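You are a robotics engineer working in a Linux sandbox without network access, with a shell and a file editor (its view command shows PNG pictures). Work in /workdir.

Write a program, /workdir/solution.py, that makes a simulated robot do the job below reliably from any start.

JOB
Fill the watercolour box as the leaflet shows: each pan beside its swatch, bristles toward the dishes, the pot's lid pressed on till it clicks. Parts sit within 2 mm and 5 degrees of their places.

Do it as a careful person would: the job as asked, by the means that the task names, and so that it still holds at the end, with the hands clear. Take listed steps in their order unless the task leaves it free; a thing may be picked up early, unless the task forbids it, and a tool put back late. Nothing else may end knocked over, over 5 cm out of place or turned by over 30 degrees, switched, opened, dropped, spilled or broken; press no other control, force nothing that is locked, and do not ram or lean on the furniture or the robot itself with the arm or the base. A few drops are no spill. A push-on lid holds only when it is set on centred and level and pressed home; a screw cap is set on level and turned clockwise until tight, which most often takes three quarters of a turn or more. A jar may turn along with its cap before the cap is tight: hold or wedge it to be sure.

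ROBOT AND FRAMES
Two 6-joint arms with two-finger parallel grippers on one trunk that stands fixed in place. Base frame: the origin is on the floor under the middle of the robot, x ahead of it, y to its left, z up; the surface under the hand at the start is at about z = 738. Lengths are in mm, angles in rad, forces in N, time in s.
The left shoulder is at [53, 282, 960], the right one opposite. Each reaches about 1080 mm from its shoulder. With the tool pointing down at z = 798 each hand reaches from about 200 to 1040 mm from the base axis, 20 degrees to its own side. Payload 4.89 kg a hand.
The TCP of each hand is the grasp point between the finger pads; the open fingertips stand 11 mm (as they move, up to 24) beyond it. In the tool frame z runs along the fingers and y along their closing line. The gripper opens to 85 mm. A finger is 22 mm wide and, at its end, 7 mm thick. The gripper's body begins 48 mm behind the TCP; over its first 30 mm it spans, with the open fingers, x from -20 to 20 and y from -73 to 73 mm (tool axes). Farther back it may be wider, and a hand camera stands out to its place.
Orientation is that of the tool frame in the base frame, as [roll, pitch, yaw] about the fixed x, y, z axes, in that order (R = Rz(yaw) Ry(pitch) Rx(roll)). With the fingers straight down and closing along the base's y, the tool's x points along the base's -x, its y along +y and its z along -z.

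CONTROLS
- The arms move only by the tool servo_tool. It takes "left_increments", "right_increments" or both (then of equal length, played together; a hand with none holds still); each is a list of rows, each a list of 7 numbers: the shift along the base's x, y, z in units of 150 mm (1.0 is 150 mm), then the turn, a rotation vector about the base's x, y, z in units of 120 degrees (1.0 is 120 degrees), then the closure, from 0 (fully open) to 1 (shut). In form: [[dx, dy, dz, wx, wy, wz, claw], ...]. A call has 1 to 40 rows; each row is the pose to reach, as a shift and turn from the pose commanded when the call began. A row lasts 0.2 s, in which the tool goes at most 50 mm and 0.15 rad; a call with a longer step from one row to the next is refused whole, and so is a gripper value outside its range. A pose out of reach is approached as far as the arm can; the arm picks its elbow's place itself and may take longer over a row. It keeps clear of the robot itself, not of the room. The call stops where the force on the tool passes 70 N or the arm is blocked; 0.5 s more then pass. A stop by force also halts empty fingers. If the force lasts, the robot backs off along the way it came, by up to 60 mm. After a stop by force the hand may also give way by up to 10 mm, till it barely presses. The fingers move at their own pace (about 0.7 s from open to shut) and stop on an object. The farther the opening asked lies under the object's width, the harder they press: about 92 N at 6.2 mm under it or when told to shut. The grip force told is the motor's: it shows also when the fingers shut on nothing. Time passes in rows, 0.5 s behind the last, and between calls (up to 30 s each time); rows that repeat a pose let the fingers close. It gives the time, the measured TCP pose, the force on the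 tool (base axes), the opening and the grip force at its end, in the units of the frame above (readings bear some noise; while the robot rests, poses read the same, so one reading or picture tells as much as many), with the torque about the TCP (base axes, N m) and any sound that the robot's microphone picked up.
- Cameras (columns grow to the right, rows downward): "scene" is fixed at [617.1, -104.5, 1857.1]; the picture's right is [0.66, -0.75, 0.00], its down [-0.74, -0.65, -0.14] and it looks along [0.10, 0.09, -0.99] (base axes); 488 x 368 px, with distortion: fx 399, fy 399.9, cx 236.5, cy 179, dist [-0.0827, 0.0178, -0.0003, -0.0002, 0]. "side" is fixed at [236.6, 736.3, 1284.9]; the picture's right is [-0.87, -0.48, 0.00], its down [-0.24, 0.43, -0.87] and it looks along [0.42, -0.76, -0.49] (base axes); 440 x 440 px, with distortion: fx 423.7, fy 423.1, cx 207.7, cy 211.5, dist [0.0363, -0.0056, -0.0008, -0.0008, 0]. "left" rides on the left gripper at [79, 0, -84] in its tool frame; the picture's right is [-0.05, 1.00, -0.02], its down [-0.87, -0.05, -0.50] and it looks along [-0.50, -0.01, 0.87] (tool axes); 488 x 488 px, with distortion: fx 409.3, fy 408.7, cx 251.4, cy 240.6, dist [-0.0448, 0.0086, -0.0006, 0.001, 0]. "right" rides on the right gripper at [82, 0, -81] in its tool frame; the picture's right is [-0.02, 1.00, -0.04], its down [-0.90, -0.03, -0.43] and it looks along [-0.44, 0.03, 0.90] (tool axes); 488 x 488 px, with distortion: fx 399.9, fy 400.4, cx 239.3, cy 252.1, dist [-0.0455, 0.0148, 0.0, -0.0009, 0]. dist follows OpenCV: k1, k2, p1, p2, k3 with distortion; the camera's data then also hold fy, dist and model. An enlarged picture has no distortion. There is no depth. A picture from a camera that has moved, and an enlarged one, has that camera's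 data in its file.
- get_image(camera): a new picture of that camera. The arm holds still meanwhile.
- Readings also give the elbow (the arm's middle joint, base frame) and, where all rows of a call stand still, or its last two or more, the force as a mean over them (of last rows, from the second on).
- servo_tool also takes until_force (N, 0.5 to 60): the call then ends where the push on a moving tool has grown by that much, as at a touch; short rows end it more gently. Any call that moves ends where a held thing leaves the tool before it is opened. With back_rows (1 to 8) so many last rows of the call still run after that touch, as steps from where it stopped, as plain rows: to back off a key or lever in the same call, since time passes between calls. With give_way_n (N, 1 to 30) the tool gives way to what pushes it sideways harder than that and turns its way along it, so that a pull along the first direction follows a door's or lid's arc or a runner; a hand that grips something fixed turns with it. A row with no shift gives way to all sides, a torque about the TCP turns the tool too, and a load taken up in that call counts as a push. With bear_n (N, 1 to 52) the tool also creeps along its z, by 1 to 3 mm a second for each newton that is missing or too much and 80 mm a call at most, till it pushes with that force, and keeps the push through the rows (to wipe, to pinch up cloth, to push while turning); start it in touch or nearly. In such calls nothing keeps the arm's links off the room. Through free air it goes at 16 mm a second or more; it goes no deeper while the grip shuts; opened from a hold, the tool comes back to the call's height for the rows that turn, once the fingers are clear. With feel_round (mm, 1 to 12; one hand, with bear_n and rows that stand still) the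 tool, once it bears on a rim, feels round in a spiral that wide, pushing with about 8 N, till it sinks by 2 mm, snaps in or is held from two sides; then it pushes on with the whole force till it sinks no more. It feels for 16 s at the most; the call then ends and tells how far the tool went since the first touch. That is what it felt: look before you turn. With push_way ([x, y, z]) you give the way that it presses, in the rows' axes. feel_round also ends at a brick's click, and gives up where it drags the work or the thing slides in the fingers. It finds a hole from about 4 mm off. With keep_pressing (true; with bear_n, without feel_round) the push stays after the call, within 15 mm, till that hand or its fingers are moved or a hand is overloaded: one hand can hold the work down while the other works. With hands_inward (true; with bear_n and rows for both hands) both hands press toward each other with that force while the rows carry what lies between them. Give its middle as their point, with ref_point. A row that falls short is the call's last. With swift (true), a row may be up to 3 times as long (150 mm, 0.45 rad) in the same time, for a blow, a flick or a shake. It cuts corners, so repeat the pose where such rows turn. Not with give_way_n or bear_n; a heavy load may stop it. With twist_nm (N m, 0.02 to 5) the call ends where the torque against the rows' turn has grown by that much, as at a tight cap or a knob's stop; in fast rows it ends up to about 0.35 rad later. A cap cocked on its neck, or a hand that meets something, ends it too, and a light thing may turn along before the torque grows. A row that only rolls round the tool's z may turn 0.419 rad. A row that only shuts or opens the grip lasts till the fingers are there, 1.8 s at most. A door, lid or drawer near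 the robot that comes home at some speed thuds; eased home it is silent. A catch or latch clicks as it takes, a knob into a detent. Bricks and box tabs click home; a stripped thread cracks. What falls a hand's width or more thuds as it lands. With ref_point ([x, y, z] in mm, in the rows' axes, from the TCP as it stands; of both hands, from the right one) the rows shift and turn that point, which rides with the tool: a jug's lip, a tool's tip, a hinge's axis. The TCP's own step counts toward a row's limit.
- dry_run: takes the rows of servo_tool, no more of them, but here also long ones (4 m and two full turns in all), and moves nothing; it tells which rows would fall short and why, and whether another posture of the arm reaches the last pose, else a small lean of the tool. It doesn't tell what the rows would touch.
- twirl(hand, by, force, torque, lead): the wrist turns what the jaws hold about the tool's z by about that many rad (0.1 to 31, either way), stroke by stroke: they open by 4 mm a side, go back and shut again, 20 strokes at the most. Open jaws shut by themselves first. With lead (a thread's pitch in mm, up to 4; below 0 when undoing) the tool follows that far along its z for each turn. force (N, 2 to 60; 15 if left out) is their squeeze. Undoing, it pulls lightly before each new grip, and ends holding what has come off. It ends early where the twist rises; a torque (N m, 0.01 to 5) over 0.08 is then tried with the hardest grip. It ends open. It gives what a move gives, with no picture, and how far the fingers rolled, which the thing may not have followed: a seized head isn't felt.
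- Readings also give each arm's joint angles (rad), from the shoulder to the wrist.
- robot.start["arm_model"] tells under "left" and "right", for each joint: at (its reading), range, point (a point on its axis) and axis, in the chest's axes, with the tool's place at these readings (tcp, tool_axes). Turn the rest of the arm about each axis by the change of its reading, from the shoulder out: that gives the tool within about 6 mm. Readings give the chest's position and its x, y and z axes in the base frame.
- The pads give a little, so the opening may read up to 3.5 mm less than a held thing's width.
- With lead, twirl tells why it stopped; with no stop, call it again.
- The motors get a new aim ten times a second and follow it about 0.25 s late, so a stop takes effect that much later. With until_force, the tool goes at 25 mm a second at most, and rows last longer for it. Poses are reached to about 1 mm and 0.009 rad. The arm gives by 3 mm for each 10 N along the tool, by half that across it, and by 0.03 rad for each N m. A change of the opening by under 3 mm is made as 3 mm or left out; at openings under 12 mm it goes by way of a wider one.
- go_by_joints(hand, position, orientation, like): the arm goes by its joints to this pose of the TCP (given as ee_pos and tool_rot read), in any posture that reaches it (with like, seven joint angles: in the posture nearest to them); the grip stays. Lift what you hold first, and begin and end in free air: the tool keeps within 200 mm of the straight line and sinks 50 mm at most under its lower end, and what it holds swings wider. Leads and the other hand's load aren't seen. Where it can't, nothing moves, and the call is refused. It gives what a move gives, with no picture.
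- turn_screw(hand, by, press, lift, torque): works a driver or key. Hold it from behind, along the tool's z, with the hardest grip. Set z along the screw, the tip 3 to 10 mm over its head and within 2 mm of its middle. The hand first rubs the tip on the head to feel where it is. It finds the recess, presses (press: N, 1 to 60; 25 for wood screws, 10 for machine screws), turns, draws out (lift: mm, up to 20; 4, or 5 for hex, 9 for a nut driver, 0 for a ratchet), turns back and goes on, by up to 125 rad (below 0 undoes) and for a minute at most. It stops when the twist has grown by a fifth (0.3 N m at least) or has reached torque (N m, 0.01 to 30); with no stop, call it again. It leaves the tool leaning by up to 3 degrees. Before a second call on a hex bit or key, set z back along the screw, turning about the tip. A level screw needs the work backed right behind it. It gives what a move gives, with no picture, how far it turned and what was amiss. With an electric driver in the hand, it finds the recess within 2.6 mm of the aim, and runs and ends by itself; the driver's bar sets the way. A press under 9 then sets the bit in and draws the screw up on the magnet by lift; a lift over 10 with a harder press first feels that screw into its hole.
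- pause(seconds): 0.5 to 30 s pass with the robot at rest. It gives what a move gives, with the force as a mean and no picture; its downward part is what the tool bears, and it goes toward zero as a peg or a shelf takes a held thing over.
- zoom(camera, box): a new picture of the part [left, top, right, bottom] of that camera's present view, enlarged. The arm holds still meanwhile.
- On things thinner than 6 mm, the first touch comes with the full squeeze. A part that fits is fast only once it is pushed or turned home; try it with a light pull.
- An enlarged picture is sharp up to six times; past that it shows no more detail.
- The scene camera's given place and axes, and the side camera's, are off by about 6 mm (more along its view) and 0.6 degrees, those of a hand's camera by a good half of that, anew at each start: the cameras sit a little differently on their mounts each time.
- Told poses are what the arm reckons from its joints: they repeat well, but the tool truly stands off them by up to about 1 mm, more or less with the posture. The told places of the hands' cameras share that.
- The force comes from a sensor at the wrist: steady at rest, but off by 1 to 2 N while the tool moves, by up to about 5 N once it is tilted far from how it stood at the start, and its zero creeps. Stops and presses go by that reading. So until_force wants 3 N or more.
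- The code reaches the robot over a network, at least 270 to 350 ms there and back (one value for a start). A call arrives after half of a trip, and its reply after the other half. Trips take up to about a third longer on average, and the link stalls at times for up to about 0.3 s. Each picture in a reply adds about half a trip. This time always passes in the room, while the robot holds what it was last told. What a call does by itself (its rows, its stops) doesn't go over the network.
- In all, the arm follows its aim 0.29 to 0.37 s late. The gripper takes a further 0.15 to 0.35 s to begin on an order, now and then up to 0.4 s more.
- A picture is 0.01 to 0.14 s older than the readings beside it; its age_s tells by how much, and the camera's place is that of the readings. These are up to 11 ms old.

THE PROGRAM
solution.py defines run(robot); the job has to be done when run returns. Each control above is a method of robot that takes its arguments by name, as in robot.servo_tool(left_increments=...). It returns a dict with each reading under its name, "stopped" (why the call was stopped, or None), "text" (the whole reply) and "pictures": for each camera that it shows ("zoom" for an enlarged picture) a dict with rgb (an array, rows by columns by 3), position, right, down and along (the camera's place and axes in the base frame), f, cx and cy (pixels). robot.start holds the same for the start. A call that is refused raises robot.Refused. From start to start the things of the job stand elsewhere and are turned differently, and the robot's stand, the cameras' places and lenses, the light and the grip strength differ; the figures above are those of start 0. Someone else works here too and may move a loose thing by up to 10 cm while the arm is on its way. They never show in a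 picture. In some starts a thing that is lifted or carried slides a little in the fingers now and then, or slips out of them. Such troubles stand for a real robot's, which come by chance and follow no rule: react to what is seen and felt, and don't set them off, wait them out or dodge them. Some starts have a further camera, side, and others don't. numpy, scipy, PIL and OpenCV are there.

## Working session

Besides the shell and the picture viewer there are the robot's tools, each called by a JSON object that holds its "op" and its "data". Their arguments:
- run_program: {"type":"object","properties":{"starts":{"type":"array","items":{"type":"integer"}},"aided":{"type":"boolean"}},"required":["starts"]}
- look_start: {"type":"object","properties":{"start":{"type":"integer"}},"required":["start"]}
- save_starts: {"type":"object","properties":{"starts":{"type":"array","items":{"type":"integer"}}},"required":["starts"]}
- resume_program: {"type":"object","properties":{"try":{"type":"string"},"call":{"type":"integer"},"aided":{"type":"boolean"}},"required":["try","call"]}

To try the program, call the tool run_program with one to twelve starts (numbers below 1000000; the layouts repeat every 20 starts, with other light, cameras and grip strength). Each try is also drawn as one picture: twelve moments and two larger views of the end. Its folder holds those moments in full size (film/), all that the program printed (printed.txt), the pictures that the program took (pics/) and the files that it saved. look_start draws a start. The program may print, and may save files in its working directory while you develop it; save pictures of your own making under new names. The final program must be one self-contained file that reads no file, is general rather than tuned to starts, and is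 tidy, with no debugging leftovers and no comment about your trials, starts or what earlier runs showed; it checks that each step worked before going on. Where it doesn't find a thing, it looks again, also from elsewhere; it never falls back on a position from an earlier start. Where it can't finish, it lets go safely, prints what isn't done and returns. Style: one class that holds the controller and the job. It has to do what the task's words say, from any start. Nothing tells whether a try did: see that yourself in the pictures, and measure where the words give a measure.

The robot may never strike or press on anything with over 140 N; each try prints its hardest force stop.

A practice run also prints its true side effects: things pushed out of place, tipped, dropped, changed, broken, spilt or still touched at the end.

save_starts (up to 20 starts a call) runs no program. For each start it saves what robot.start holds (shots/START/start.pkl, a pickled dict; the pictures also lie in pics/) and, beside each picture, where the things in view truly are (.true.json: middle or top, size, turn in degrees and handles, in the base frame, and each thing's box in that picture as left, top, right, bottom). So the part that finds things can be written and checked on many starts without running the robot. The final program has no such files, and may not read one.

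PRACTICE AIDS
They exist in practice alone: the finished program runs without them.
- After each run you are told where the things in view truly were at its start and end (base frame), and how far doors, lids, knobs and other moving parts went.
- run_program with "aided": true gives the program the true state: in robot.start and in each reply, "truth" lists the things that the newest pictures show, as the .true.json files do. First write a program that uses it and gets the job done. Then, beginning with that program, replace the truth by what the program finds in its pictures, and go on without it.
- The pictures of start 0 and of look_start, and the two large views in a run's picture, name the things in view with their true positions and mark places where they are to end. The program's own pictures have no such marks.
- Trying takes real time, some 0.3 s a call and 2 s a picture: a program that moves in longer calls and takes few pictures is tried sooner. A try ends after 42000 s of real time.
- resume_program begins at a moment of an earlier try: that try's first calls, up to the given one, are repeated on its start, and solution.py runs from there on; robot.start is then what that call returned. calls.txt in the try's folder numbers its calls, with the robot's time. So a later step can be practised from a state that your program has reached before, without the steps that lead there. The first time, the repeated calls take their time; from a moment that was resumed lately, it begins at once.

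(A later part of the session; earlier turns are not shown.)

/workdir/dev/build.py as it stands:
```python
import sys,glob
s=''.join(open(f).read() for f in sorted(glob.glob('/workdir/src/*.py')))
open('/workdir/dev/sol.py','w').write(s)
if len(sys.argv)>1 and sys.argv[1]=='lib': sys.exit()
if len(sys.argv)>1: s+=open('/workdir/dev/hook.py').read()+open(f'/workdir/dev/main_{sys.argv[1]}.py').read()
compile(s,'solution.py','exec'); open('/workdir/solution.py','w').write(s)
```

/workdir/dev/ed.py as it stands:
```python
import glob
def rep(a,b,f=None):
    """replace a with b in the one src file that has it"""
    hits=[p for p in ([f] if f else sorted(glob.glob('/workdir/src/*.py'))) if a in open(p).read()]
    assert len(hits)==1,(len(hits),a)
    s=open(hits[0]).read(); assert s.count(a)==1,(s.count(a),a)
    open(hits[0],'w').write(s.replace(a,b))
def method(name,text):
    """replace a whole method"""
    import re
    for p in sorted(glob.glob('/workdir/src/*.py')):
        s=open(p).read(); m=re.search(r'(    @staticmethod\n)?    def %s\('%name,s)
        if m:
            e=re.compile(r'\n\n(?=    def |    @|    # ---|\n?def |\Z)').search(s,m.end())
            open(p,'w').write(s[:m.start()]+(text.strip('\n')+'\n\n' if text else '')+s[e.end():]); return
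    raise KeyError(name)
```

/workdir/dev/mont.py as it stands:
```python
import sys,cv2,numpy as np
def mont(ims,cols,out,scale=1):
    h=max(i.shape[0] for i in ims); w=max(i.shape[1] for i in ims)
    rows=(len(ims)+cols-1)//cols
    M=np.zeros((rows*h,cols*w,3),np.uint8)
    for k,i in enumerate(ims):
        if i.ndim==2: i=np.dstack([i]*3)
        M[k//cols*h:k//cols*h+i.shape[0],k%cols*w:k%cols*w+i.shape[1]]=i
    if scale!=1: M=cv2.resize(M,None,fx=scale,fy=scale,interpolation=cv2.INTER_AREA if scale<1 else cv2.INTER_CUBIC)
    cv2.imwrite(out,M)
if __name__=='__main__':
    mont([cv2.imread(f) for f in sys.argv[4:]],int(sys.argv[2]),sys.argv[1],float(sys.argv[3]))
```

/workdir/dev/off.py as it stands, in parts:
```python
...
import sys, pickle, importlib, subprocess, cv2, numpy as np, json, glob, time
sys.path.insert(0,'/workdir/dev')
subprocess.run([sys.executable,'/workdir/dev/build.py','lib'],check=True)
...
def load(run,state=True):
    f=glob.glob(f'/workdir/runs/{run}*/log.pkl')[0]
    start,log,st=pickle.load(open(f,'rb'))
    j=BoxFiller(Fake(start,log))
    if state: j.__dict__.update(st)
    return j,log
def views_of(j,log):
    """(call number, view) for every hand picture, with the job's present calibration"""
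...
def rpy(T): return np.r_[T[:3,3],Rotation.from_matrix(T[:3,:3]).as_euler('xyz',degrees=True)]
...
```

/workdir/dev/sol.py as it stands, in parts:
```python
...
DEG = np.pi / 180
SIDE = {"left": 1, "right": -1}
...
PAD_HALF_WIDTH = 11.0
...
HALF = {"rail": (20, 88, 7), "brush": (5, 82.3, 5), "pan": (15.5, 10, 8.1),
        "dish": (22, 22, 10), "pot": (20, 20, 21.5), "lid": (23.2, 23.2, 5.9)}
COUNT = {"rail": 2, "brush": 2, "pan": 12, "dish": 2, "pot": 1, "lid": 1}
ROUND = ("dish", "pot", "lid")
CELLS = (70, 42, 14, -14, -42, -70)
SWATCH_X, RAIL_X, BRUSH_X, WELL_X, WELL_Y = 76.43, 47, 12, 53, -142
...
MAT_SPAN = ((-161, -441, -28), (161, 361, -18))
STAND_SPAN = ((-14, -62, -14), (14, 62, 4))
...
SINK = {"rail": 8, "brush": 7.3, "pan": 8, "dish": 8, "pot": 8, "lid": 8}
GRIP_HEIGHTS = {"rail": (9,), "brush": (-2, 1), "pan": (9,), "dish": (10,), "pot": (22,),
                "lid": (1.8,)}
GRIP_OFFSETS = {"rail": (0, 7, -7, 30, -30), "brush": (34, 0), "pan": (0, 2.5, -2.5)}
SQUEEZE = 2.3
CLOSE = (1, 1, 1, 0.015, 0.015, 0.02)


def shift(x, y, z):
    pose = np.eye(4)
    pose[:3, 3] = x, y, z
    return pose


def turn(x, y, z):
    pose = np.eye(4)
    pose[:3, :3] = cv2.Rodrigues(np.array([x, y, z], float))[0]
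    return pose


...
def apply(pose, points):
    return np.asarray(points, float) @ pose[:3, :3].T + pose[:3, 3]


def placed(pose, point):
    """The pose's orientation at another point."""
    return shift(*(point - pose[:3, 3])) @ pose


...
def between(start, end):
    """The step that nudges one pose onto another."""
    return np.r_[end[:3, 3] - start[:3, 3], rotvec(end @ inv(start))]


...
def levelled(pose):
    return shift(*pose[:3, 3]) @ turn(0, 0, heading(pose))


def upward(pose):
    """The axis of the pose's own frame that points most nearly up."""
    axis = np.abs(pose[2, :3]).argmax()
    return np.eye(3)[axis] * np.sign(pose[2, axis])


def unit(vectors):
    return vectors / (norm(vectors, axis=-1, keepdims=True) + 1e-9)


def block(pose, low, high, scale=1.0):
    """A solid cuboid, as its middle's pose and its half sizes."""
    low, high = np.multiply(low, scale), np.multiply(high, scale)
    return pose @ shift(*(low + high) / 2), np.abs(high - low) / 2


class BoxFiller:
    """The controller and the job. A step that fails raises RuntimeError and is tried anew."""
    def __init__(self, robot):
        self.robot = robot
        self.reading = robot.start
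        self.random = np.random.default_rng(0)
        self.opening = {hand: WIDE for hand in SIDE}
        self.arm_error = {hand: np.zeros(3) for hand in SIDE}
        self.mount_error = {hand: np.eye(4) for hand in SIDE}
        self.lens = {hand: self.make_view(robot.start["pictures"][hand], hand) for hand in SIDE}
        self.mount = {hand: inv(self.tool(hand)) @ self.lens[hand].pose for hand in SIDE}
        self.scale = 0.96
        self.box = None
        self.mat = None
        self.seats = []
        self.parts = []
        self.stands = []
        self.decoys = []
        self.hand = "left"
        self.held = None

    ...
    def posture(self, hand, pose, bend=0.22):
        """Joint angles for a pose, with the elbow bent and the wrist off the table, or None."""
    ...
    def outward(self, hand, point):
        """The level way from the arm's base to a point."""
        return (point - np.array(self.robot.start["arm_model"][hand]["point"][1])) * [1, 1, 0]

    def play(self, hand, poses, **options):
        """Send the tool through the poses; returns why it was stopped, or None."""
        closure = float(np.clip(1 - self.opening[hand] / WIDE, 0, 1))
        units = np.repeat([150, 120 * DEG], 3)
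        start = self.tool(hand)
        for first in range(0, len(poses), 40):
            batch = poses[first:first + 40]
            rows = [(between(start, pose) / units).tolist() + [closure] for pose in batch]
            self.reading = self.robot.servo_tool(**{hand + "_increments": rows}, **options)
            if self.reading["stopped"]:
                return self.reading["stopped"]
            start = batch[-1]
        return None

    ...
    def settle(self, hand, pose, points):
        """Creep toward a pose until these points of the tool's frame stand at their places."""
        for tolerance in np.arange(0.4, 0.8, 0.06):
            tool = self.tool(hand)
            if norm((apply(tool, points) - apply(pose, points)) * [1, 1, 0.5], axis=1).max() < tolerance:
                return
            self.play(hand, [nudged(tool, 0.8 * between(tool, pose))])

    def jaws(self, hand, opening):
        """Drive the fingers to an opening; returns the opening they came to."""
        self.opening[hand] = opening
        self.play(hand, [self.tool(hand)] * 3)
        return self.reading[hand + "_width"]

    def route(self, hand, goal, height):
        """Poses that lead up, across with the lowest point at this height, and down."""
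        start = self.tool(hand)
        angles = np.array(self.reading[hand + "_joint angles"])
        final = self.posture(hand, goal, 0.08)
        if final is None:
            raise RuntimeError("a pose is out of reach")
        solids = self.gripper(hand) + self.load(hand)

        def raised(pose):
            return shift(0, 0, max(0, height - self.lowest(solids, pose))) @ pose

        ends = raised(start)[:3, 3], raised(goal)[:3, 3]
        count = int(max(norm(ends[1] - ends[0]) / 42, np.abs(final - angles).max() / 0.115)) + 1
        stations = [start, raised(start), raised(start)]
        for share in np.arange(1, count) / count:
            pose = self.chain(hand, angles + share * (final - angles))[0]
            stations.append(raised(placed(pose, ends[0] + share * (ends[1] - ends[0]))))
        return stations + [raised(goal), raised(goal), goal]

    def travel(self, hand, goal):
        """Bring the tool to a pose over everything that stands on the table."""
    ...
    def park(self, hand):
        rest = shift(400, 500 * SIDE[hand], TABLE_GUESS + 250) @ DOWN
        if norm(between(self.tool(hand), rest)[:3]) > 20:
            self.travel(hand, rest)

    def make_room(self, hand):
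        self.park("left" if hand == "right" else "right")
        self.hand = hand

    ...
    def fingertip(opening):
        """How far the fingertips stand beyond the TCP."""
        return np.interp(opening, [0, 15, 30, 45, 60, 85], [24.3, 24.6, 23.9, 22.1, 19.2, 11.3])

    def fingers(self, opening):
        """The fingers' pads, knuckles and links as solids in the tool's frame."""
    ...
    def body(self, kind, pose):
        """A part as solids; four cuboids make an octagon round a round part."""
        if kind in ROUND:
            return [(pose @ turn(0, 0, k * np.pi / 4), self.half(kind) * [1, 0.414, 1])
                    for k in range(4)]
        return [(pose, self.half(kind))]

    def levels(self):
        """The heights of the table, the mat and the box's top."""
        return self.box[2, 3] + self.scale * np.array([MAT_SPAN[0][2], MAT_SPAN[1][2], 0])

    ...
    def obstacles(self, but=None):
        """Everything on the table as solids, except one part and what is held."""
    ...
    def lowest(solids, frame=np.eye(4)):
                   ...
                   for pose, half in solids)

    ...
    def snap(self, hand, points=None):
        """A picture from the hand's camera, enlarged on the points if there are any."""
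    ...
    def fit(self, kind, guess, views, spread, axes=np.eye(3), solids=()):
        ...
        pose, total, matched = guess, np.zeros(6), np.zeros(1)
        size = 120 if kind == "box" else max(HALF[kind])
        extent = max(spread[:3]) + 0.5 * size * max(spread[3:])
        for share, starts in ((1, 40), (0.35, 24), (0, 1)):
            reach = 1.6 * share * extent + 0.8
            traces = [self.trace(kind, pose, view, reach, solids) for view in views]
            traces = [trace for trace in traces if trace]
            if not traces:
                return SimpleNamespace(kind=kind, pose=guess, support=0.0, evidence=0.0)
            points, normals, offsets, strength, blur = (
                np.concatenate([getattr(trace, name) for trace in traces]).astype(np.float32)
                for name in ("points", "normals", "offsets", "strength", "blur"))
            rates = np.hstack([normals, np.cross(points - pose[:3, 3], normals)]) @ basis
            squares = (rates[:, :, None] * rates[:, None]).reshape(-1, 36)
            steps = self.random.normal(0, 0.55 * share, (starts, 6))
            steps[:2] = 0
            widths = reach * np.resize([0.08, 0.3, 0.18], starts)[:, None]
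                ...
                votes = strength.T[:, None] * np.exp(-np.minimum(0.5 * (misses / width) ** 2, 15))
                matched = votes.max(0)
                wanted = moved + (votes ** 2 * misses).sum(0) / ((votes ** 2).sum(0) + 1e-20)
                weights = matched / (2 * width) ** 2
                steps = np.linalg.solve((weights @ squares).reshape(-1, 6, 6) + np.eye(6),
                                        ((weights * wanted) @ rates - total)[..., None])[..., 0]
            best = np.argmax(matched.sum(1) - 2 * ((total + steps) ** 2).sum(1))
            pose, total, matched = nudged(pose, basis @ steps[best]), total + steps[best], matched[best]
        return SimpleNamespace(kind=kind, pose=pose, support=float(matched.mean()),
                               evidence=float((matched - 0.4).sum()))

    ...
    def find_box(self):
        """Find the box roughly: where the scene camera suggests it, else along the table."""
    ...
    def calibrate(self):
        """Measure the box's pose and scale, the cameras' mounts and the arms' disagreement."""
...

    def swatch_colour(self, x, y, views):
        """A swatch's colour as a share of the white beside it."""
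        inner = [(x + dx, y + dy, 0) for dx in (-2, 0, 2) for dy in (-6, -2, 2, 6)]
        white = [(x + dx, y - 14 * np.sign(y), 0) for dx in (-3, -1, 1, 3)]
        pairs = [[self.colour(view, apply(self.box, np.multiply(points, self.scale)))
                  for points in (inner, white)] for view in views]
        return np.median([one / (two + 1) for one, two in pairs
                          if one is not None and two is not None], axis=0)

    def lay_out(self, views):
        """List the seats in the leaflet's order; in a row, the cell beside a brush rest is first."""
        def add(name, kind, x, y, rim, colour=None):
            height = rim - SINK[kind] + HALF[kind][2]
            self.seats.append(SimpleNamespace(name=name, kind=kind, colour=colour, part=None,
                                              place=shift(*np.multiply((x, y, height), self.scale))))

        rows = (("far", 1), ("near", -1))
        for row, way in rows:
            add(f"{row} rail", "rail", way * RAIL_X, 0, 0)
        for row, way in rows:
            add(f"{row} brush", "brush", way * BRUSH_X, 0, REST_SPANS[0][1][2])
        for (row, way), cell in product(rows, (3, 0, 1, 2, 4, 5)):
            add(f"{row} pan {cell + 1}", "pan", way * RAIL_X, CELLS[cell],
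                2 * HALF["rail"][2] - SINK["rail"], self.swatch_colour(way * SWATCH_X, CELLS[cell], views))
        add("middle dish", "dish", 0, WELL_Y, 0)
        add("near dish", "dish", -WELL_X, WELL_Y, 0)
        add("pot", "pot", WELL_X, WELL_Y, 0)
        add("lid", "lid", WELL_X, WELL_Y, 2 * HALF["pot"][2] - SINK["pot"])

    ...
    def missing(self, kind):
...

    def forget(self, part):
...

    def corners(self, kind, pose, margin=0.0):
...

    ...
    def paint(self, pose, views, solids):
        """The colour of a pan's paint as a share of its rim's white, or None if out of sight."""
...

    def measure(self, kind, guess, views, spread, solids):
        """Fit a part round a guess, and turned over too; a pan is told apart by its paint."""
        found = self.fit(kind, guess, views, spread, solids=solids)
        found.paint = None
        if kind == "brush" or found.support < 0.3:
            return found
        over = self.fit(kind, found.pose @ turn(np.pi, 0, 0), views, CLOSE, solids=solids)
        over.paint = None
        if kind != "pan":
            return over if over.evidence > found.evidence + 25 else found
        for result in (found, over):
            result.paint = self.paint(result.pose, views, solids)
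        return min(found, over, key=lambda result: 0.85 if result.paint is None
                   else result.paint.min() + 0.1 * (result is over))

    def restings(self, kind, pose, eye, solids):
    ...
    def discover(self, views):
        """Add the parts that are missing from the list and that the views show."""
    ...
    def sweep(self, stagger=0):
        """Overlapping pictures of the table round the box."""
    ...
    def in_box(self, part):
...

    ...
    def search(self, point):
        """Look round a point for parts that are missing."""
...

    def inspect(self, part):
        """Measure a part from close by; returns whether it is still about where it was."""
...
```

```bash
cd /workdir && python - <<'EOF'
import sys; sys.path.insert(0,'dev')
from ed import *
rep("pose=guess, support=0.0, evidence=0.0)","pose=guess, paint=None, count=0, support=0.0,\n                                       evidence=-np.inf)")
rep('''        return SimpleNamespace(kind=kind, pose=pose, support=float(matched.mean()),
                               evidence=float((matched - 0.4).sum()))''','''        return SimpleNamespace(kind=kind, pose=pose, paint=None, count=len(matched),
                               support=float(matched.mean()), evidence=float((matched - 0.35).sum()))''')
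method('measure','''
    def measure(self, kind, guess, views, spread, solids):
        """Fit a part round a guess, and turned over too; a pan's top is told by its paint."""
        found = self.fit(kind, guess, views, spread, solids=solids)
        if kind == "brush" or found.support < 0.3:
            return found
        over = self.fit(kind, found.pose @ turn(np.pi, 0, 0), views, CLOSE, solids=solids)
        if kind != "pan":
            clear = all((over.support - chance) * over.count > (found.support - chance) * found.count + 8
                        for chance in (0.12, 0.5))
            return over if clear else found
        for result in (found, over):
            result.paint = self.paint(result.pose, views, solids)
        return min(found, over, key=lambda result: 0.85 if result.paint is None else result.paint.min())
''')
rep('''            if self.reading["stopped"]:
                return self.reading["stopped"]
''','''            if self.load(hand) and not self.gripping(hand):
                raise RuntimeError(f"the {self.held.part.kind} slipped out of the fingers")
            if self.reading["stopped"]:
                return self.reading["stopped"]
''')
rep('''    def route(self''','''    def gripping(self, hand):
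        return self.reading[hand + "_finger_force"] > 5

    def route(self''')
rep('''        def add(name, kind, x, y, rim, colour=None):
            height = rim - SINK[kind] + HALF[kind][2]
            self.seats.append(SimpleNamespace(name=name, kind=kind, colour=colour, part=None,
                                              place=shift(*np.multiply((x, y, height), self.scale))))
''','''        def add(name, kind, x, y, rim, base=None, colour=None):
            place = np.multiply((x, y, rim - SINK[kind] + HALF[kind][2]), self.scale)
            self.seats[name] = SimpleNamespace(name=name, kind=kind, place=place, colour=colour,
                                               base=self.seats.get(base), part=None, play=np.zeros(3))
''')
rep('''                2 * HALF["rail"][2] - SINK["rail"], self.swatch_colour(way * SWATCH_X, CELLS[cell], views))''',
'''                2 * HALF["rail"][2] - SINK["rail"], f"{row} rail",
                self.swatch_colour(way * SWATCH_X, CELLS[cell], views))''')
rep('''2 * HALF["pot"][2] - SINK["pot"])''','''2 * HALF["pot"][2] - SINK["pot"], "pot")''')
rep("self.seats = []","self.seats = {}")
rep('''    def swatch_colour(''','''    def track_box(self, hand):
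        """Follow the box if it has shifted; what sits in it goes along."""
        solids = self.obstacles()[4:] + [(self.tool(hand) @ pose, half) for pose, half in self.load(hand)]
        flat = np.array([1, 1, 0.1, 0.0003, 0.0003, 0.004])
        found = self.fit("box", self.box, [self.snap(hand)], flat, solids=solids)
        if found.support < 0.5:
            guess = placed(guess := self.find_box(), np.r_[guess[:2, 3], self.box[2, 3]])
            found = self.fit("box", guess, [self.snap(hand)], flat)
        moved = placed(levelled(found.pose), np.r_[found.pose[:2, 3], self.box[2, 3]]) @ inv(self.box)
        for part in filter(self.in_box, self.parts):
            part.pose = moved @ part.pose
        self.box = moved @ self.box

    def swatch_colour(''')
EOF
cat > src/f_plan.py <<'EOF'
    # ------------------------------------------------------------------ planning

    def grips(self, part, target):
        """Ways to hold a part that suit how it lies and how it is to end: (cost, pose, width).

        The pose is the tool's in the part's frame. A part that is to be rolled by a quarter
        turn is held slantwise, so that the fingertips stay above both of its resting faces."""
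        half, up, next_up = self.half(part.kind), upward(part.pose), upward(target)
        rolled = up @ next_up < 0.5
        spun = part.kind in ROUND and up[2] != 0 and not rolled
        for yaw in np.arange(0, 360, 15 if spun else 90) * DEG:
            closing = turn(*up * yaw)[:3, :3] @ np.roll(up, 1)
            width = 2 * (half[0] if spun else np.abs(closing) @ half)
            if width > 60 or abs(closing @ next_up) > 0.1:
                continue
            along = next_up if rolled else np.cross(up, closing) * np.sign(closing.sum() + 0.01)
            if rolled:
                choices = [(abs(slant - 45) / 20, slant, 1.8, 0) for slant in (45, 36, 54, 28, 62)]
            else:
                heights = GRIP_HEIGHTS[part.kind] if up[2] > 0 else (4, 9)
                choices = [(abs(slant) / 5 + i + 0.3 * j, slant, height * self.scale, offset)
                           for slant in (0, 12, -12, 24, -24) for i, height in enumerate(heights)
                           for j, offset in enumerate(GRIP_OFFSETS.get(part.kind, [0]))]
            for cost, slant, height, offset in choices:
                ahead = -np.cos(slant * DEG) * up - np.sin(slant * DEG) * along
                side = np.cross(closing, ahead)
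                tip = sum((height - np.abs(way) @ half + PAD_HALF_WIDTH * abs(side @ way)) * way
                          for way in ([up, next_up] if rolled else [up]))
                pose = shift(*(tip + offset * self.scale * along - self.fingertip(width) * ahead))
                pose[:3, :3] = np.transpose([side, closing, ahead])
                yield cost, pose, width

    def room(self, hand, pose, width, solids):
        """The clearance that the open fingers can have round a part, and the opening for it."""
        best = (-np.inf, width)
        for margin in (4.5, 3, 2, 1.2):
            if best[0] >= margin:
                break
            gripper = self.gripper(hand, width + 2 * margin)
            gap = self.gap(gripper, solids, pose)
            if gap > 0:
                gap = self.gap(gripper, solids, shift(0, 0, 3.5) @ pose)
            best = max(best, (min(gap, margin), width + 2 * margin))
        return best

    def strain(self, hand, pose):
        """How awkward a pose is for an arm: far out, or with the camera turned outward."""
        out = self.outward(hand, pose[:3, 3] - 250 * pose[:3, 2])
        return 1 + unit(out) @ pose[:3, 0] + max(0, norm(out) - 860) / 40

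    def access(self, hand, pose, width, solids, leans=(0,)):
        """How the hand can get to a pose, leaning outward if it has to, or None."""
        out, tip = self.outward(hand, pose[:3, 3]), apply(pose, [0, 0, self.fingertip(width)])
        for lean in np.multiply(leans, DEG):
            tipped = shift(*tip) @ turn(*np.cross(unit(out), [0, 0, lean])) @ shift(*-tip)
            leaning = shift(0, 0, 6 * lean) @ tipped @ pose
            if self.strain(hand, leaning) < 5 and self.posture(hand, leaning) is not None:
                room, opening = self.room(hand, leaning, width, solids)
                if room > -0.3 and self.posture(hand, shift(0, 0, 40) @ leaning, 0.1) is not None:
                    return SimpleNamespace(pose=leaning, opening=opening,
                                           cost=40 * lean + max(0, 3 - room) ** 2)
        return None

    def plan(self, part, targets):
        """The easiest way to take a part to one of the targets, or None."""
        solids, tried, options = self.obstacles(but=part), {}, []

        def access(hand, pose, width, leans):
            key = (hand, len(leans), *pose[:3].round(2).ravel())
            if key not in tried:
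                tried[key] = self.access(hand, pose, width, solids, leans)
            return tried[key]

        for (cost, grip, width), hand in product(self.grips(part, targets[0]), SIDE):
            cost += (hand != self.hand) + self.strain(hand, part.pose @ grip)
            options += [SimpleNamespace(hand=hand, grip=grip, width=width, target=target,
                                        cost=cost + self.strain(hand, target @ grip))
                        for target in targets]
        best = None
        for option in sorted(options, key=lambda option: option.cost):
            if best and option.cost >= best.cost:
                break
            option.take = access(option.hand, part.pose @ option.grip, option.width, (0, 3, 6, 10))
            leave = option.take and access(option.hand, option.target @ option.grip, option.width, (0,))
            if leave:
                option.cost += option.take.cost + leave.cost
                best = option if not best or option.cost < best.cost else best
        return best

    def stagings(self, part, lying):
        """Poses at free places on the mat, between the arms, in which to set a part down."""
        solids = self.obstacles(but=part)[2:] + self.stands
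        low, high = np.multiply(MAT_SPAN, self.scale)
        spots = apply(self.mat, list(product(np.arange(low[0] + 30, high[0] - 30, 15),
                                             np.arange(low[1] + 30, high[1] - 30, 15), [high[2]])))
        spots[:, 2] -= self.lowest(self.body(part.kind, lying))
        poses, taken = [], []
        for spot in sorted(spots, key=lambda at: max(norm(self.outward(hand, at)) for hand in SIDE)):
            if len(taken) < 4 and all(norm(spot - other) > 70 for other in taken):
                turned = [placed(self.mat @ turn(0, 0, yaw * DEG) @ lying, spot)
                          for yaw in range(0, 360, 30)]
                free = [pose for pose in turned if self.gap(self.body(part.kind, pose), solids) > 17]
                poses, taken = poses + free, taken + [spot] * bool(free)
        return poses

    def detour(self, part):
        """A plan that rolls a tipped part toward upright or sets a part down for the other hand."""
        up = upward(part.pose)
        ways = [up] if up[2] > 0 else [np.eye(3)[2], up] if up[2] == 0 else [
            *(way * np.eye(3)[np.argmin(HALF[part.kind][:2])] for way in (1, -1)), up]
        for way in ways:
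            lying = np.eye(4)
            lying[:3, :3] = np.roll(way, 1), np.cross(way, np.roll(way, 1)), way
            targets = [pose for pose in self.stagings(part, lying)
                       if way is not up or norm(between(pose, part.pose) * [1, 1, 1, 60, 60, 60]) > 40]
            plan = targets and self.plan(part, targets)
            if plan:
                return plan
        raise RuntimeError(f"there is no way to take hold of the {part.kind}")

EOF
cat > src/g_hand.py <<'EOF'
    # ------------------------------------------------------------------ handling

    def pick(self, part, plan):
        """Take a part, after a last look that it is still there."""
        hand, take = plan.hand, inv(part.pose) @ plan.take.pose
        self.make_room(hand)
        self.opening[hand] = plan.take.opening
        self.travel(hand, part.pose @ take @ shift(0, 0, -34))
        view = self.snap(hand, self.corners(part.kind, part.pose, 8))
        found = self.fit(part.kind, part.pose, [view], [1.5, 1.5, 0.2, 0.004, 0.004, 0.03],
                         solids=self.obstacles(but=part))
        if found.support < 0.4:
            raise RuntimeError(f"the {part.kind} is no longer where it was")
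        part.pose = found.pose
        if self.move(hand, part.pose @ take, 3.5, until_force=7):
            raise RuntimeError(f"the fingers met something on their way to the {part.kind}")
        self.settle(hand, part.pose @ take, [[0, 0, 24]])
        width = self.jaws(hand, plan.width - SQUEEZE)
        if not self.gripping(hand) or width > plan.width + 1.5:
            raise RuntimeError(f"the fingers did not close on the {part.kind}")
        if part.kind == "brush" and not self.in_box(part):
            self.stands.append(block(part.pose, *STAND_SPAN, self.scale))
        pose = inv(self.tool(hand)) @ part.pose
        closing = pose[:3, :3] @ plan.grip[:3, 1]
        pose = turn(*np.cross(closing, [0, 1, 0])) @ pose
        self.held = SimpleNamespace(hand=hand, part=part, width=plan.width,
                                    pose=placed(pose, (inv(self.tool(hand)) @ part.pose)[:3, 3] * [1, 0, 1]))
        self.move(hand, shift(0, 0, 24) @ self.tool(hand), 7)

    def check_load(self):
        """Measure how the part sits between the fingers."""
        hand, kind = self.held.hand, self.held.part.kind
        tool = self.tool(hand)
        guess = tool @ self.held.pose
        view = self.snap(hand, self.corners(kind, guess, 8))
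        fits = [self.fit(kind, guess, [view], spread, tool[:3, :3], self.obstacles())
                for spread in ([0.8, 0.3, 0.5, 0.005, 0.02, 0.005], [4, 0.3, 4, 0.005, 0.2, 0.005])]
        found = fits[fits[1].evidence > fits[0].evidence + 0.1 * fits[0].count]
        if found.support < 0.4:
            raise RuntimeError(f"the {kind} cannot be made out in the fingers")
        self.held.pose = inv(tool) @ found.pose

    def release(self):
        """Open as far as there is room, and draw the fingers up."""
        hand, part, width = self.held.hand, self.held.part, self.held.width
        part.pose = self.tool(hand) @ self.held.pose
        _, opening = self.room(hand, shift(0, 0, 2) @ self.tool(hand), width, self.obstacles())
        self.held = None
        self.jaws(hand, opening)
        self.move(hand, shift(0, 0, 30) @ self.tool(hand), 5)

    def put(self, target, sink):
        """Lower the held part till it bears on something; it has to sink in by so much."""
        hand, kind = self.held.hand, self.held.part.kind

        def over(x, y, z):
            return shift(x, y, z) @ target @ inv(self.held.pose)

        for x, y in ((0, 0), (0, 0), (1, 1), (-1, -1), (1, -1), (-1, 1)):
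            self.move(hand, over(0, 0, sink + 12), 6)
            self.check_load()
            if not self.access(hand, over(0, 0, 2.5), self.held.width, self.obstacles()):
                raise RuntimeError(f"the {kind} sits badly in the fingers")
            if self.move(hand, over(x, y, sink + 3), 3, until_force=7):
                continue
            self.settle(hand, over(x, y, sink + 3), self.corners(kind, self.held.pose))
            self.move(hand, over(x, y, -DEEP), 1.2, until_force=6)
            if self.tool(hand)[2, 3] < over(0, 0, 3)[2, 3]:
                return self.release()
        raise RuntimeError(f"the {kind} does not go in")

    def carry(self, target, sink):
        self.travel(self.held.hand, shift(0, 0, sink + 12) @ target @ inv(self.held.pose))

    def recover(self):
        """After a failed step: get the hand empty and clear of the work."""
        hand = self.hand
        if self.held and not self.gripping(hand):
            part, point = self.held.part, apply(self.tool(hand), self.held.pose[:3, 3])
            self.held = None
            self.forget(part)
            self.move(hand, shift(0, 0, 30) @ self.tool(hand), 6)
            self.search(point)
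        elif self.held:
            self.set_aside()
        elif self.lowest(self.gripper(hand), self.tool(hand)) < self.levels()[2] + 40:
            if self.gripping(hand):
                self.jaws(hand, self.reading[hand + "_width"] + 5)
            self.move(hand, shift(0, 0, 30) @ self.tool(hand), 6)

    def set_aside(self):
        """Set the held part down on a free place, however it sits in the fingers."""
        hand, part = self.held.hand, self.held.part
        self.move(hand, shift(0, 0, 20) @ self.tool(hand), 6)
        now = self.tool(hand) @ self.held.pose
        for target in sorted(self.stagings(part, facing_up(upward(now))),
                             key=lambda pose: norm(between(now, pose)[3:])):
            goal = target @ inv(self.held.pose)
            if self.access(hand, shift(0, 0, 4) @ goal, self.held.width, self.obstacles()):
                self.carry(target, 15)
                self.move(hand, shift(0, 0, -6) @ goal, 1.5, until_force=5)
                return self.release()
        raise RuntimeError(f"there is no place to set the {part.kind} down")

EOF
cat > src/h_job.py <<'EOF'
    # ------------------------------------------------------------------ the job

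    def targets(self, seat):
        """The poses in which a part fills a seat."""
        place = seat.place + (seat.base.play if seat.base else 0)
        step = 15 if seat.kind in ROUND else 360 if seat.kind == "brush" else 180
        return [self.box @ shift(*place) @ turn(0, 0, yaw * DEG) for yaw in range(0, 360, step)]

    def seated(self, part, seat):
        """Whether the part's measured pose is that of the seat."""
        offset = apply(inv(self.box), part.pose[:3, 3]) - seat.place
        angle = (np.arccos(min(1, part.pose[2, 2])) if seat.kind in ROUND
                 else min(norm(between(part.pose, target)[3:]) for target in self.targets(seat)))
        seat.play = offset * [1, 1, 0]
        return (norm(offset[:2]) < (1.2 if seat.kind == "brush" else 1.7) and abs(offset[2]) < HIGH
                and angle < 4 * DEG)

    def choose(self, seat):
        """The loose part that belongs in a seat, or None if it has not been found."""
        used = [id(other.part) for other in self.seats.values()]
        loose = [part for part in self.parts if part.kind == seat.kind and id(part) not in used]
        if seat.kind != "pan":
            return min(loose, default=None,
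                       key=lambda part: norm(part.pose[:3, 3] - apply(self.box, seat.place)))
        cells = [other for other in self.seats.values() if other.kind == "pan" and not other.part]
        costs = [[0.2 if part.paint is None else norm(part.paint - cell.colour) for part in loose]
                 for cell in cells]
        return next((loose[j] for i, j in zip(*linear_sum_assignment(np.square(costs)))
                     if cells[i] is seat), None)

    def deliver(self, part, seat):
        """Put a part in its seat or, where no hand can, bring it a step nearer to that."""
        direct = upward(part.pose)[2] > 0 and self.plan(part, self.targets(seat))
        plan = direct or self.detour(part)
        self.pick(part, plan)
        target, sink = plan.target, SINK[part.kind] * self.scale * bool(direct)
        self.carry(target, sink)
        if direct:
            before = self.box
            self.track_box(plan.hand)
            target = self.box @ inv(before) @ target
            if norm(apply(self.tool(plan.hand), self.held.pose[:3, 3]) - target[:3, 3]) > sink + 15:
                self.carry(target, sink)
        self.put(target, sink)

    def advance(self, seat):
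        """Do the next thing that a seat needs; returns whether it is filled."""
        part = self.choose(seat)
        if part is None:
            self.discover(self.sweep(self.random.uniform(-40, 40)))
        elif not self.inspect(part):
            self.forget(part)
            self.decoys.append(part.pose[:3, 3])
            self.search(part.pose[:3, 3])
        elif self.choose(seat) is part:
            if self.seated(part, seat):
                seat.part = part
            else:
                self.deliver(part, seat)
        return seat.part is not None

    def attempt(self, name, step, tries):
        """Repeat a step until it tells that it is done."""
        action = step
        for _ in range(tries):
            try:
                if action():
                    return True
                action = step
            except (RuntimeError, self.robot.Refused) as trouble:
                print(f"{name}: {trouble}")
                action = self.recover
        return False

    def prepare(self):
        for hand in SIDE:
            self.park(hand)
        self.lay_out(self.calibrate())
        self.discover(self.sweep())
        return True

    def run(self):
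        if self.attempt("survey", self.prepare, 5):
            for seat in self.seats.values():
                self.attempt(seat.name, lambda: self.advance(seat), 12)


def run(robot):
    BoxFiller(robot).run()
EOF
python - <<'EOF'
import sys; sys.path.insert(0,'/workdir/dev')
from ed import *
rep('''            lying = np.eye(4)
            lying[:3, :3] = np.roll(way, 1), np.cross(way, np.roll(way, 1)), way
            targets = [pose for pose in self.stagings(part, lying)''','''            targets = [pose for pose in self.stagings(part, facing_up(way))''')
rep('''def unit(vectors):''','''def facing_up(axis):
    """An orientation that has this axis of its own frame pointing up."""
    pose = np.eye(4)
    pose[:3, :3] = np.roll(axis, 1), np.cross(axis, np.roll(axis, 1)), axis
    return pose


def unit(vectors):''')
rep("SQUEEZE = 2.3\n","SQUEEZE = 2.3\nDEEP, HIGH = 8, 6\n")
EOF
cat > dev/hook.py <<'EOF'


import pickle as _pk, time as _time, traceback as _tb, copy as _copy
class _Rec:
    def __init__(s, robot):
        s._r = robot; s.start = robot.start; s.Refused = robot.Refused; s.log = []
    def __getattr__(s, name):
        def call(**k):
            r = getattr(s._r, name)(**k)
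            q = dict(r); q['pictures'] = {c: {**p, 'rgb': cv2.imencode('.png', p['rgb'])[1]} for c, p in r.get('pictures', {}).items()}
            s.log.append((name, k, q))
            return r
        return call
def _state(job):
    return _copy.deepcopy({k: v for k, v in job.__dict__.items() if k not in ('robot', 'lens', 'reading') and not callable(v)})
def _rpy(T):
    return np.r_[T[:3, 3], Rotation.from_matrix(T[:3, :3]).as_euler('xyz', degrees=True)].round(1)
def _trace(job, count, out, states):
    def say(*a): out.append(f'#{count()} t={job.reading["t"]:.0f} ' + ' '.join(str(x) for x in a))
    depth = []
    def wrap(name, after, before=None):
        f = getattr(job, name)
        def g(*a, **k):
            if before: before(*a)
            depth.append(name)
            try: r = f(*a, **k)
            except Exception as e:
                if name in ('advance', 'recover', 'prepare', 'press_lid'): say('FAIL', name, e)
                raise
            finally: depth.pop()
            if after: after(r, *a, **k)
            return r
        setattr(job, name, g)
    def fit(r, kind, guess, views, *a, **k):
        if depth and depth[-1] in ('inspect', 'pick', 'check_load', 'track_box'):
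            say('  fit', depth[-1], kind, len(views), 'sup %.2f n %d' % (r.support, r.count), 'moved', (between(guess, r.pose) * [1, 1, 1, 57.3, 57.3, 57.3]).round(1))
    def move(r, hand, pose, *a, **k):
        if k: say('  move', hand, k, 'stopped' if r else 'free', 'left', between(job.tool(hand), pose)[:3].round(1), 'F', job.reading[hand + '_wrist_force'], [l for l in job.reading['text'].split('\n') if 'ound' in l or 'eard' in l or 'click' in l or 'thud' in l])
    def adv(seat): states[count()] = _state(job); say('== advance', seat.name, 'cpu %.0f' % _time.process_time())
    wrap('fit', fit); wrap('move', move)
    wrap('advance', None, adv)
    for n in ('check_load', 'track_box', 'prepare'): wrap(n, None)
    wrap('recover', None, lambda: say('recover'))
    wrap('search', None, lambda p, *a: say('search', np.round(p)))
    wrap('pick', None, lambda p, pl: say(' pick', pl.hand, 'cost %.1f w %.1f open %.1f' % (pl.cost, pl.width, pl.take.opening), _rpy(pl.take.pose), '->', _rpy(pl.target @ pl.grip)))
    wrap('inspect', lambda r, p, *a: say(' inspect', r, p.kind, _rpy(p.pose), p.paint))
    wrap('discover', lambda r, v: say('discover', [(p.kind, *_rpy(p.pose).round().astype(int).tolist(), round(p.support, 2)) for p in job.parts if not job.in_box(p)], 'missing', {k: job.missing(k) for k in COUNT if job.missing(k)}), lambda v: states.__setitem__(count(), _state(job)))
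    wrap('seated', lambda r, p, s: job.in_box(p) and say(' seated', r, s.name, _rpy(shift(*-s.place) @ inv(job.box) @ p.pose)))
    wrap('jaws', lambda r, h, o: say('  jaws', h, round(o, 1), '->', r, job.reading[h + '_finger_force'], 'F', job.reading[h + '_wrist_force']))
    wrap('settle', lambda r, h, p, pts: say('  settle', (between(p, job.tool(h)) * [1, 1, 1, 57.3, 57.3, 57.3]).round(1)))
    if hasattr(job, 'press_lid'): wrap('press_lid', None, lambda *a: states.__setitem__(count(), _state(job)))
def run(robot):
    np.set_printoptions(suppress=True, precision=2, linewidth=170)
    rec = _Rec(robot); job = BoxFiller(rec); out = []; states = {}
    _trace(job, lambda: len(rec.log), out, states)
    try:
        _main(job)
    except Exception:
        print(_tb.format_exc()[-1500:])
    finally:
        st = _state(job); st['reading'] = {k: v for k, v in job.reading.items() if k != 'pictures'}; st['states'] = states
        _pk.dump((robot.start, rec.log, st), open('log.pkl', 'wb'))
        open('trace.txt', 'w').write('\n'.join(out) + '\n')
        print('cpu %.0f' % _time.process_time(), 'calls', len(rec.log), 't', job.reading['t'])
EOF
cat > dev/main_m1.py <<'EOF'
def _main(j):
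    j.prepare()
    for n in ('far rail','near rail','far brush','far pan 4','far pan 1','middle dish','pot','lid'):
        s=j.seats[n]; j.attempt(n,lambda:j.advance(s),4)
EOF
cat > /tmp/t6.py <<'EOF'
import sys; sys.path.insert(0,'/workdir/dev')
from off import *
j,log=load('008',False)
for h in SIDE: j.park(h)
views=j.calibrate(); j.lay_out(views)
j.discover(views_of(j,log)[19:])
pickle.dump({k:v for k,v in j.__dict__.items() if k!='robot'},open('dev/cal008.pkl','wb'))
EOF
cat > /tmp/t7.py <<'EOF'
import sys; sys.path.insert(0,'/workdir/dev')
from off import *
j,log=load('008',False); j.__dict__.update(pickle.load(open('dev/cal008.pkl','rb')))
for s in j.seats.values():
    p=j.choose(s)
    for k in range(5):
        t=time.time(); d=upward(p.pose)[2]>0 and j.plan(p,j.targets(s)); pl=d or j.detour(p)
        print(s.name,'direct' if d else 'detour',pl.hand,'cost %.1f w %.1f open %.1f'%(pl.cost,pl.width,pl.take.opening),rpy(pl.take.pose).round(),rpy(pl.target@pl.grip).round(),'%.1fs'%(time.time()-t),np.round(j.room(pl.hand,pl.target@pl.grip,pl.width,j.obstacles(but=p)),1))
        p.pose=pl.target; j.hand=pl.hand
        if d: s.part=p; break
EOF
python /tmp/t6.py && python /tmp/t7.py
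```

```text
box at [790.3 -60.8 763.7], turned -1.40 deg, scale 0.9648, scatter 0.24 mm
far rail direct left cost 3.5 w 38.6 open 47.6 [ 836.  181.  776. -179.    0. -103.] [836. -55. 787. 180.   0.  89.] 0.2s [ 4.5 47.6]
near rail direct left cost 3.4 w 38.6 open 47.6 [ 949.  234.  777.  180.    0. -109.] [745. -53. 787. 180.   0.  89.] 0.0s [ 4.5 47.6]
far brush direct left cost 1.8 w 9.6 open 15.6 [769. 145. 777. 180.  -1. -91.] [803. -28. 795. 180.   0.  89.] 0.0s [ 4.5 18.6]
near brush direct left cost 1.8 w 9.6 open 18.6 [746. 145. 777. 180.  -1. -91.] [779. -28. 795. 180.   0.  89.] 0.0s [ 3.  15.6]
far pan 4 direct right cost 1.2 w 19.3 open 28.3 [ 740. -455.  779.  180.   -0.  132.] [ 835.  -75.  795. -180.    0.  179.] 0.0s [ 4.5 28.3]
far pan 1 direct right cost 0.5 w 19.3 open 28.3 [ 754. -270.  779.  178.    1. -122.] [837.   6. 795. 180.   0. 179.] 0.0s [ 4.5 28.3]
far pan 2 direct right cost 2.3 w 29.9 open 38.9 [ 652. -385.  778.  179.   -2.  163.] [ 837.  -24.  794. -180.    0.  -91.] 0.1s [ 1.8 35.9]
far pan 3 direct right cost 0.9 w 29.9 open 38.9 [ 800. -310.  778.  178.   -0.  135.] [ 836.  -48.  794. -180.    0.  -91.] 0.0s [ 3.  35.9]
far pan 5 direct right cost 1.7 w 29.9 open 38.9 [ 740. -337.  778. -179.   -1.   89.] [ 835. -102.  794. -180.    0.  -91.] 0.0s [ 3.  35.9]
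far pan 6 direct right cost 0.9 w 29.9 open 38.9 [ 717. -423.  778.  179.   -1.  133.] [ 834. -129.  794. -180.    0.  -91.] 0.0s [ 3.  35.9]
near pan 4 direct right cost 0.1 w 19.3 open 28.3 [ 851. -419.  780.  179.   -0. -173.] [745. -73. 795. 180.   0. 179.] 0.0s [ 4.5 28.3]
near pan 1 direct right cost 0.2 w 19.3 open 28.3 [ 679. -317.  779.  178.    1. -152.] [747.   8. 795. 180.   0. 179.] 0.0s [ 4.5 28.3]
near pan 2 direct right cost 2.3 w 29.9 open 38.9 [ 817. -469.  778.  179.   -1.  164.] [ 746.  -22.  794. -180.    0.  -91.] 0.1s [ 1.8 33.9]
near pan 3 direct right cost 0.9 w 29.9 open 38.9 [ 656. -227.  777.  179.   -0.  141.] [ 745.  -46.  794. -180.    0.  -91.] 0.0s [ 3.  35.9]
near pan 5 direct right cost 0.8 w 29.9 open 38.9 [ 801. -364.  778.  179.    0. -160.] [ 744. -100.  794. -180.    0.  -91.] 0.0s [ 3.  35.9]
near pan 6 detour right cost 2.9 w 29.9 open 38.9 [ 713. -536.  763. -177.   36.  -73.] [658.  59. 771. 180. -54. -61.] 0.5s [ 4.5 38.9]
near pan 6 detour right cost 1.1 w 29.9 open 38.9 [ 676.   25.  773. -180.  -45.  119.] [ 714.   77.  773. -180.   45. -151.] 0.0s [ 4.5 38.9]
near pan 6 direct right cost 0.7 w 29.9 open 38.9 [ 728.   85.  779. -180.    0. -151.] [ 743. -127.  794. -180.    0.  -91.] 0.0s [ 3.  35.9]
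middle dish direct right cost 0.0 w 42.5 open 51.5 [ 881. -316.  777. -178.   -0. -180.] [ 787. -198.  788. -180.    0. -166.] 0.1s [ 4.5 51.5]
near dish direct right cost 0.0 w 42.5 open 51.5 [ 915. -418.  778.  179.    1.  165.] [ 736. -197.  788. -180.    0. -166.] 0.1s [ 4.5 51.5]
pot direct right cost 0.0 w 38.6 open 47.6 [ 686.  224.  788.  180.   -0. -135.] [ 838. -199.  800. -180.    0. -166.] 0.1s [ 4.5 47.6]
lid direct right cost 0.0 w 44.8 open 53.8 [ 641.   88.  769. -180.   -0. -150.] [ 838. -199.  814.  180.    0. -166.] 0.1s [ 4.5 53.8]
```

```bash
cd /workdir && python dev/build.py m1
```

```text
(no output)
```

{"op": "run_program", "data": {"starts": [1]}}

```text
start 1: the program ran to its end; ended at 1026 s after 552 calls; force stops 0; side effects: none; picture: runs/009_start1/film.png
truly, at the start (base frame, mm): pan rail middle [952.0, 240.0, 753.0], turned -110.0 degrees; pan rail middle [838.0, 187.0, 753.0], turned 77.0 degrees; blue paint pan middle [801.0, -310.0, 754.0], turned 134.0 degrees; red paint pan middle [656.0, -227.0, 754.0], turned -39.0 degrees; black paint pan middle [718.0, -423.0, 754.0], turned -48.0 degrees; beige paint pan middle [709.0, -522.0, 744.0], turned 105.0 degrees; yellow paint pan middle [680.0, -317.0, 754.0], turned 118.0 degrees; teal paint pan middle [654.0, -385.0, 754.0], turned -16.0 degrees; pink paint pan middle [852.0, -418.0, 754.0], turned -83.0 degrees; brown paint pan middle [740.0, -455.0, 754.0], turned 42.0 degrees; green paint pan middle [754.0, -270.0, 754.0], turned 149.0 degrees; grey paint pan middle [741.0, -336.0, 754.0], turned 89.0 degrees; orange paint pan middle [819.0, -471.0, 754.0], turned -16.0 degrees; purple paint pan middle [801.0, -364.0, 754.0], turned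 19.0 degrees; paint dish middle [881.0, -318.0, 756.0], turned -8.0 degrees; paint dish middle [916.0, -418.0, 756.0], turned -175.0 degrees
truly, at the end (base frame, mm): pan rail middle [745.0, -60.0, 766.0], turned 89.0 degrees; pan rail middle [835.0, -62.0, 766.0], turned -91.0 degrees; blue paint pan middle [801.0, -310.0, 754.0], turned 134.0 degrees; red paint pan middle [656.0, -227.0, 754.0], turned -39.0 degrees; black paint pan middle [718.0, -423.0, 754.0], turned -48.0 degrees; beige paint pan middle [709.0, -522.0, 744.0], turned 105.0 degrees; yellow paint pan middle [680.0, -317.0, 754.0], turned 118.0 degrees; teal paint pan middle [654.0, -385.0, 754.0], turned -16.0 degrees; pink paint pan middle [852.0, -418.0, 754.0], turned -83.0 degrees; brown paint pan middle [666.0, -33.0, 754.0], turned 118.0 degrees; green paint pan middle [665.0, -78.0, 754.0], turned -91.0 degrees; grey paint pan middle [741.0, -336.0, 754.0], turned 89.0 degrees; orange paint pan middle [819.0, -471.0, 754.0], turned -16.0 degrees; purple paint pan middle [801.0, -364.0, 754.0], turned 19.0 degrees; paint dish middle [788.0, -199.0, 767.0], turned 6.0 degrees; paint dish middle [916.0, -418.0, 756.0], turned -175.0 degrees
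box at [790.3 -60.8 763.5], turned -1.32 deg, scale 0.9651, scatter 0.24 mm
near rail: the rail does not go in
far pan 1: the pan does not go in
far pan 1: the pan does not go in
cpu 64 calls 552 t 1025.8
```

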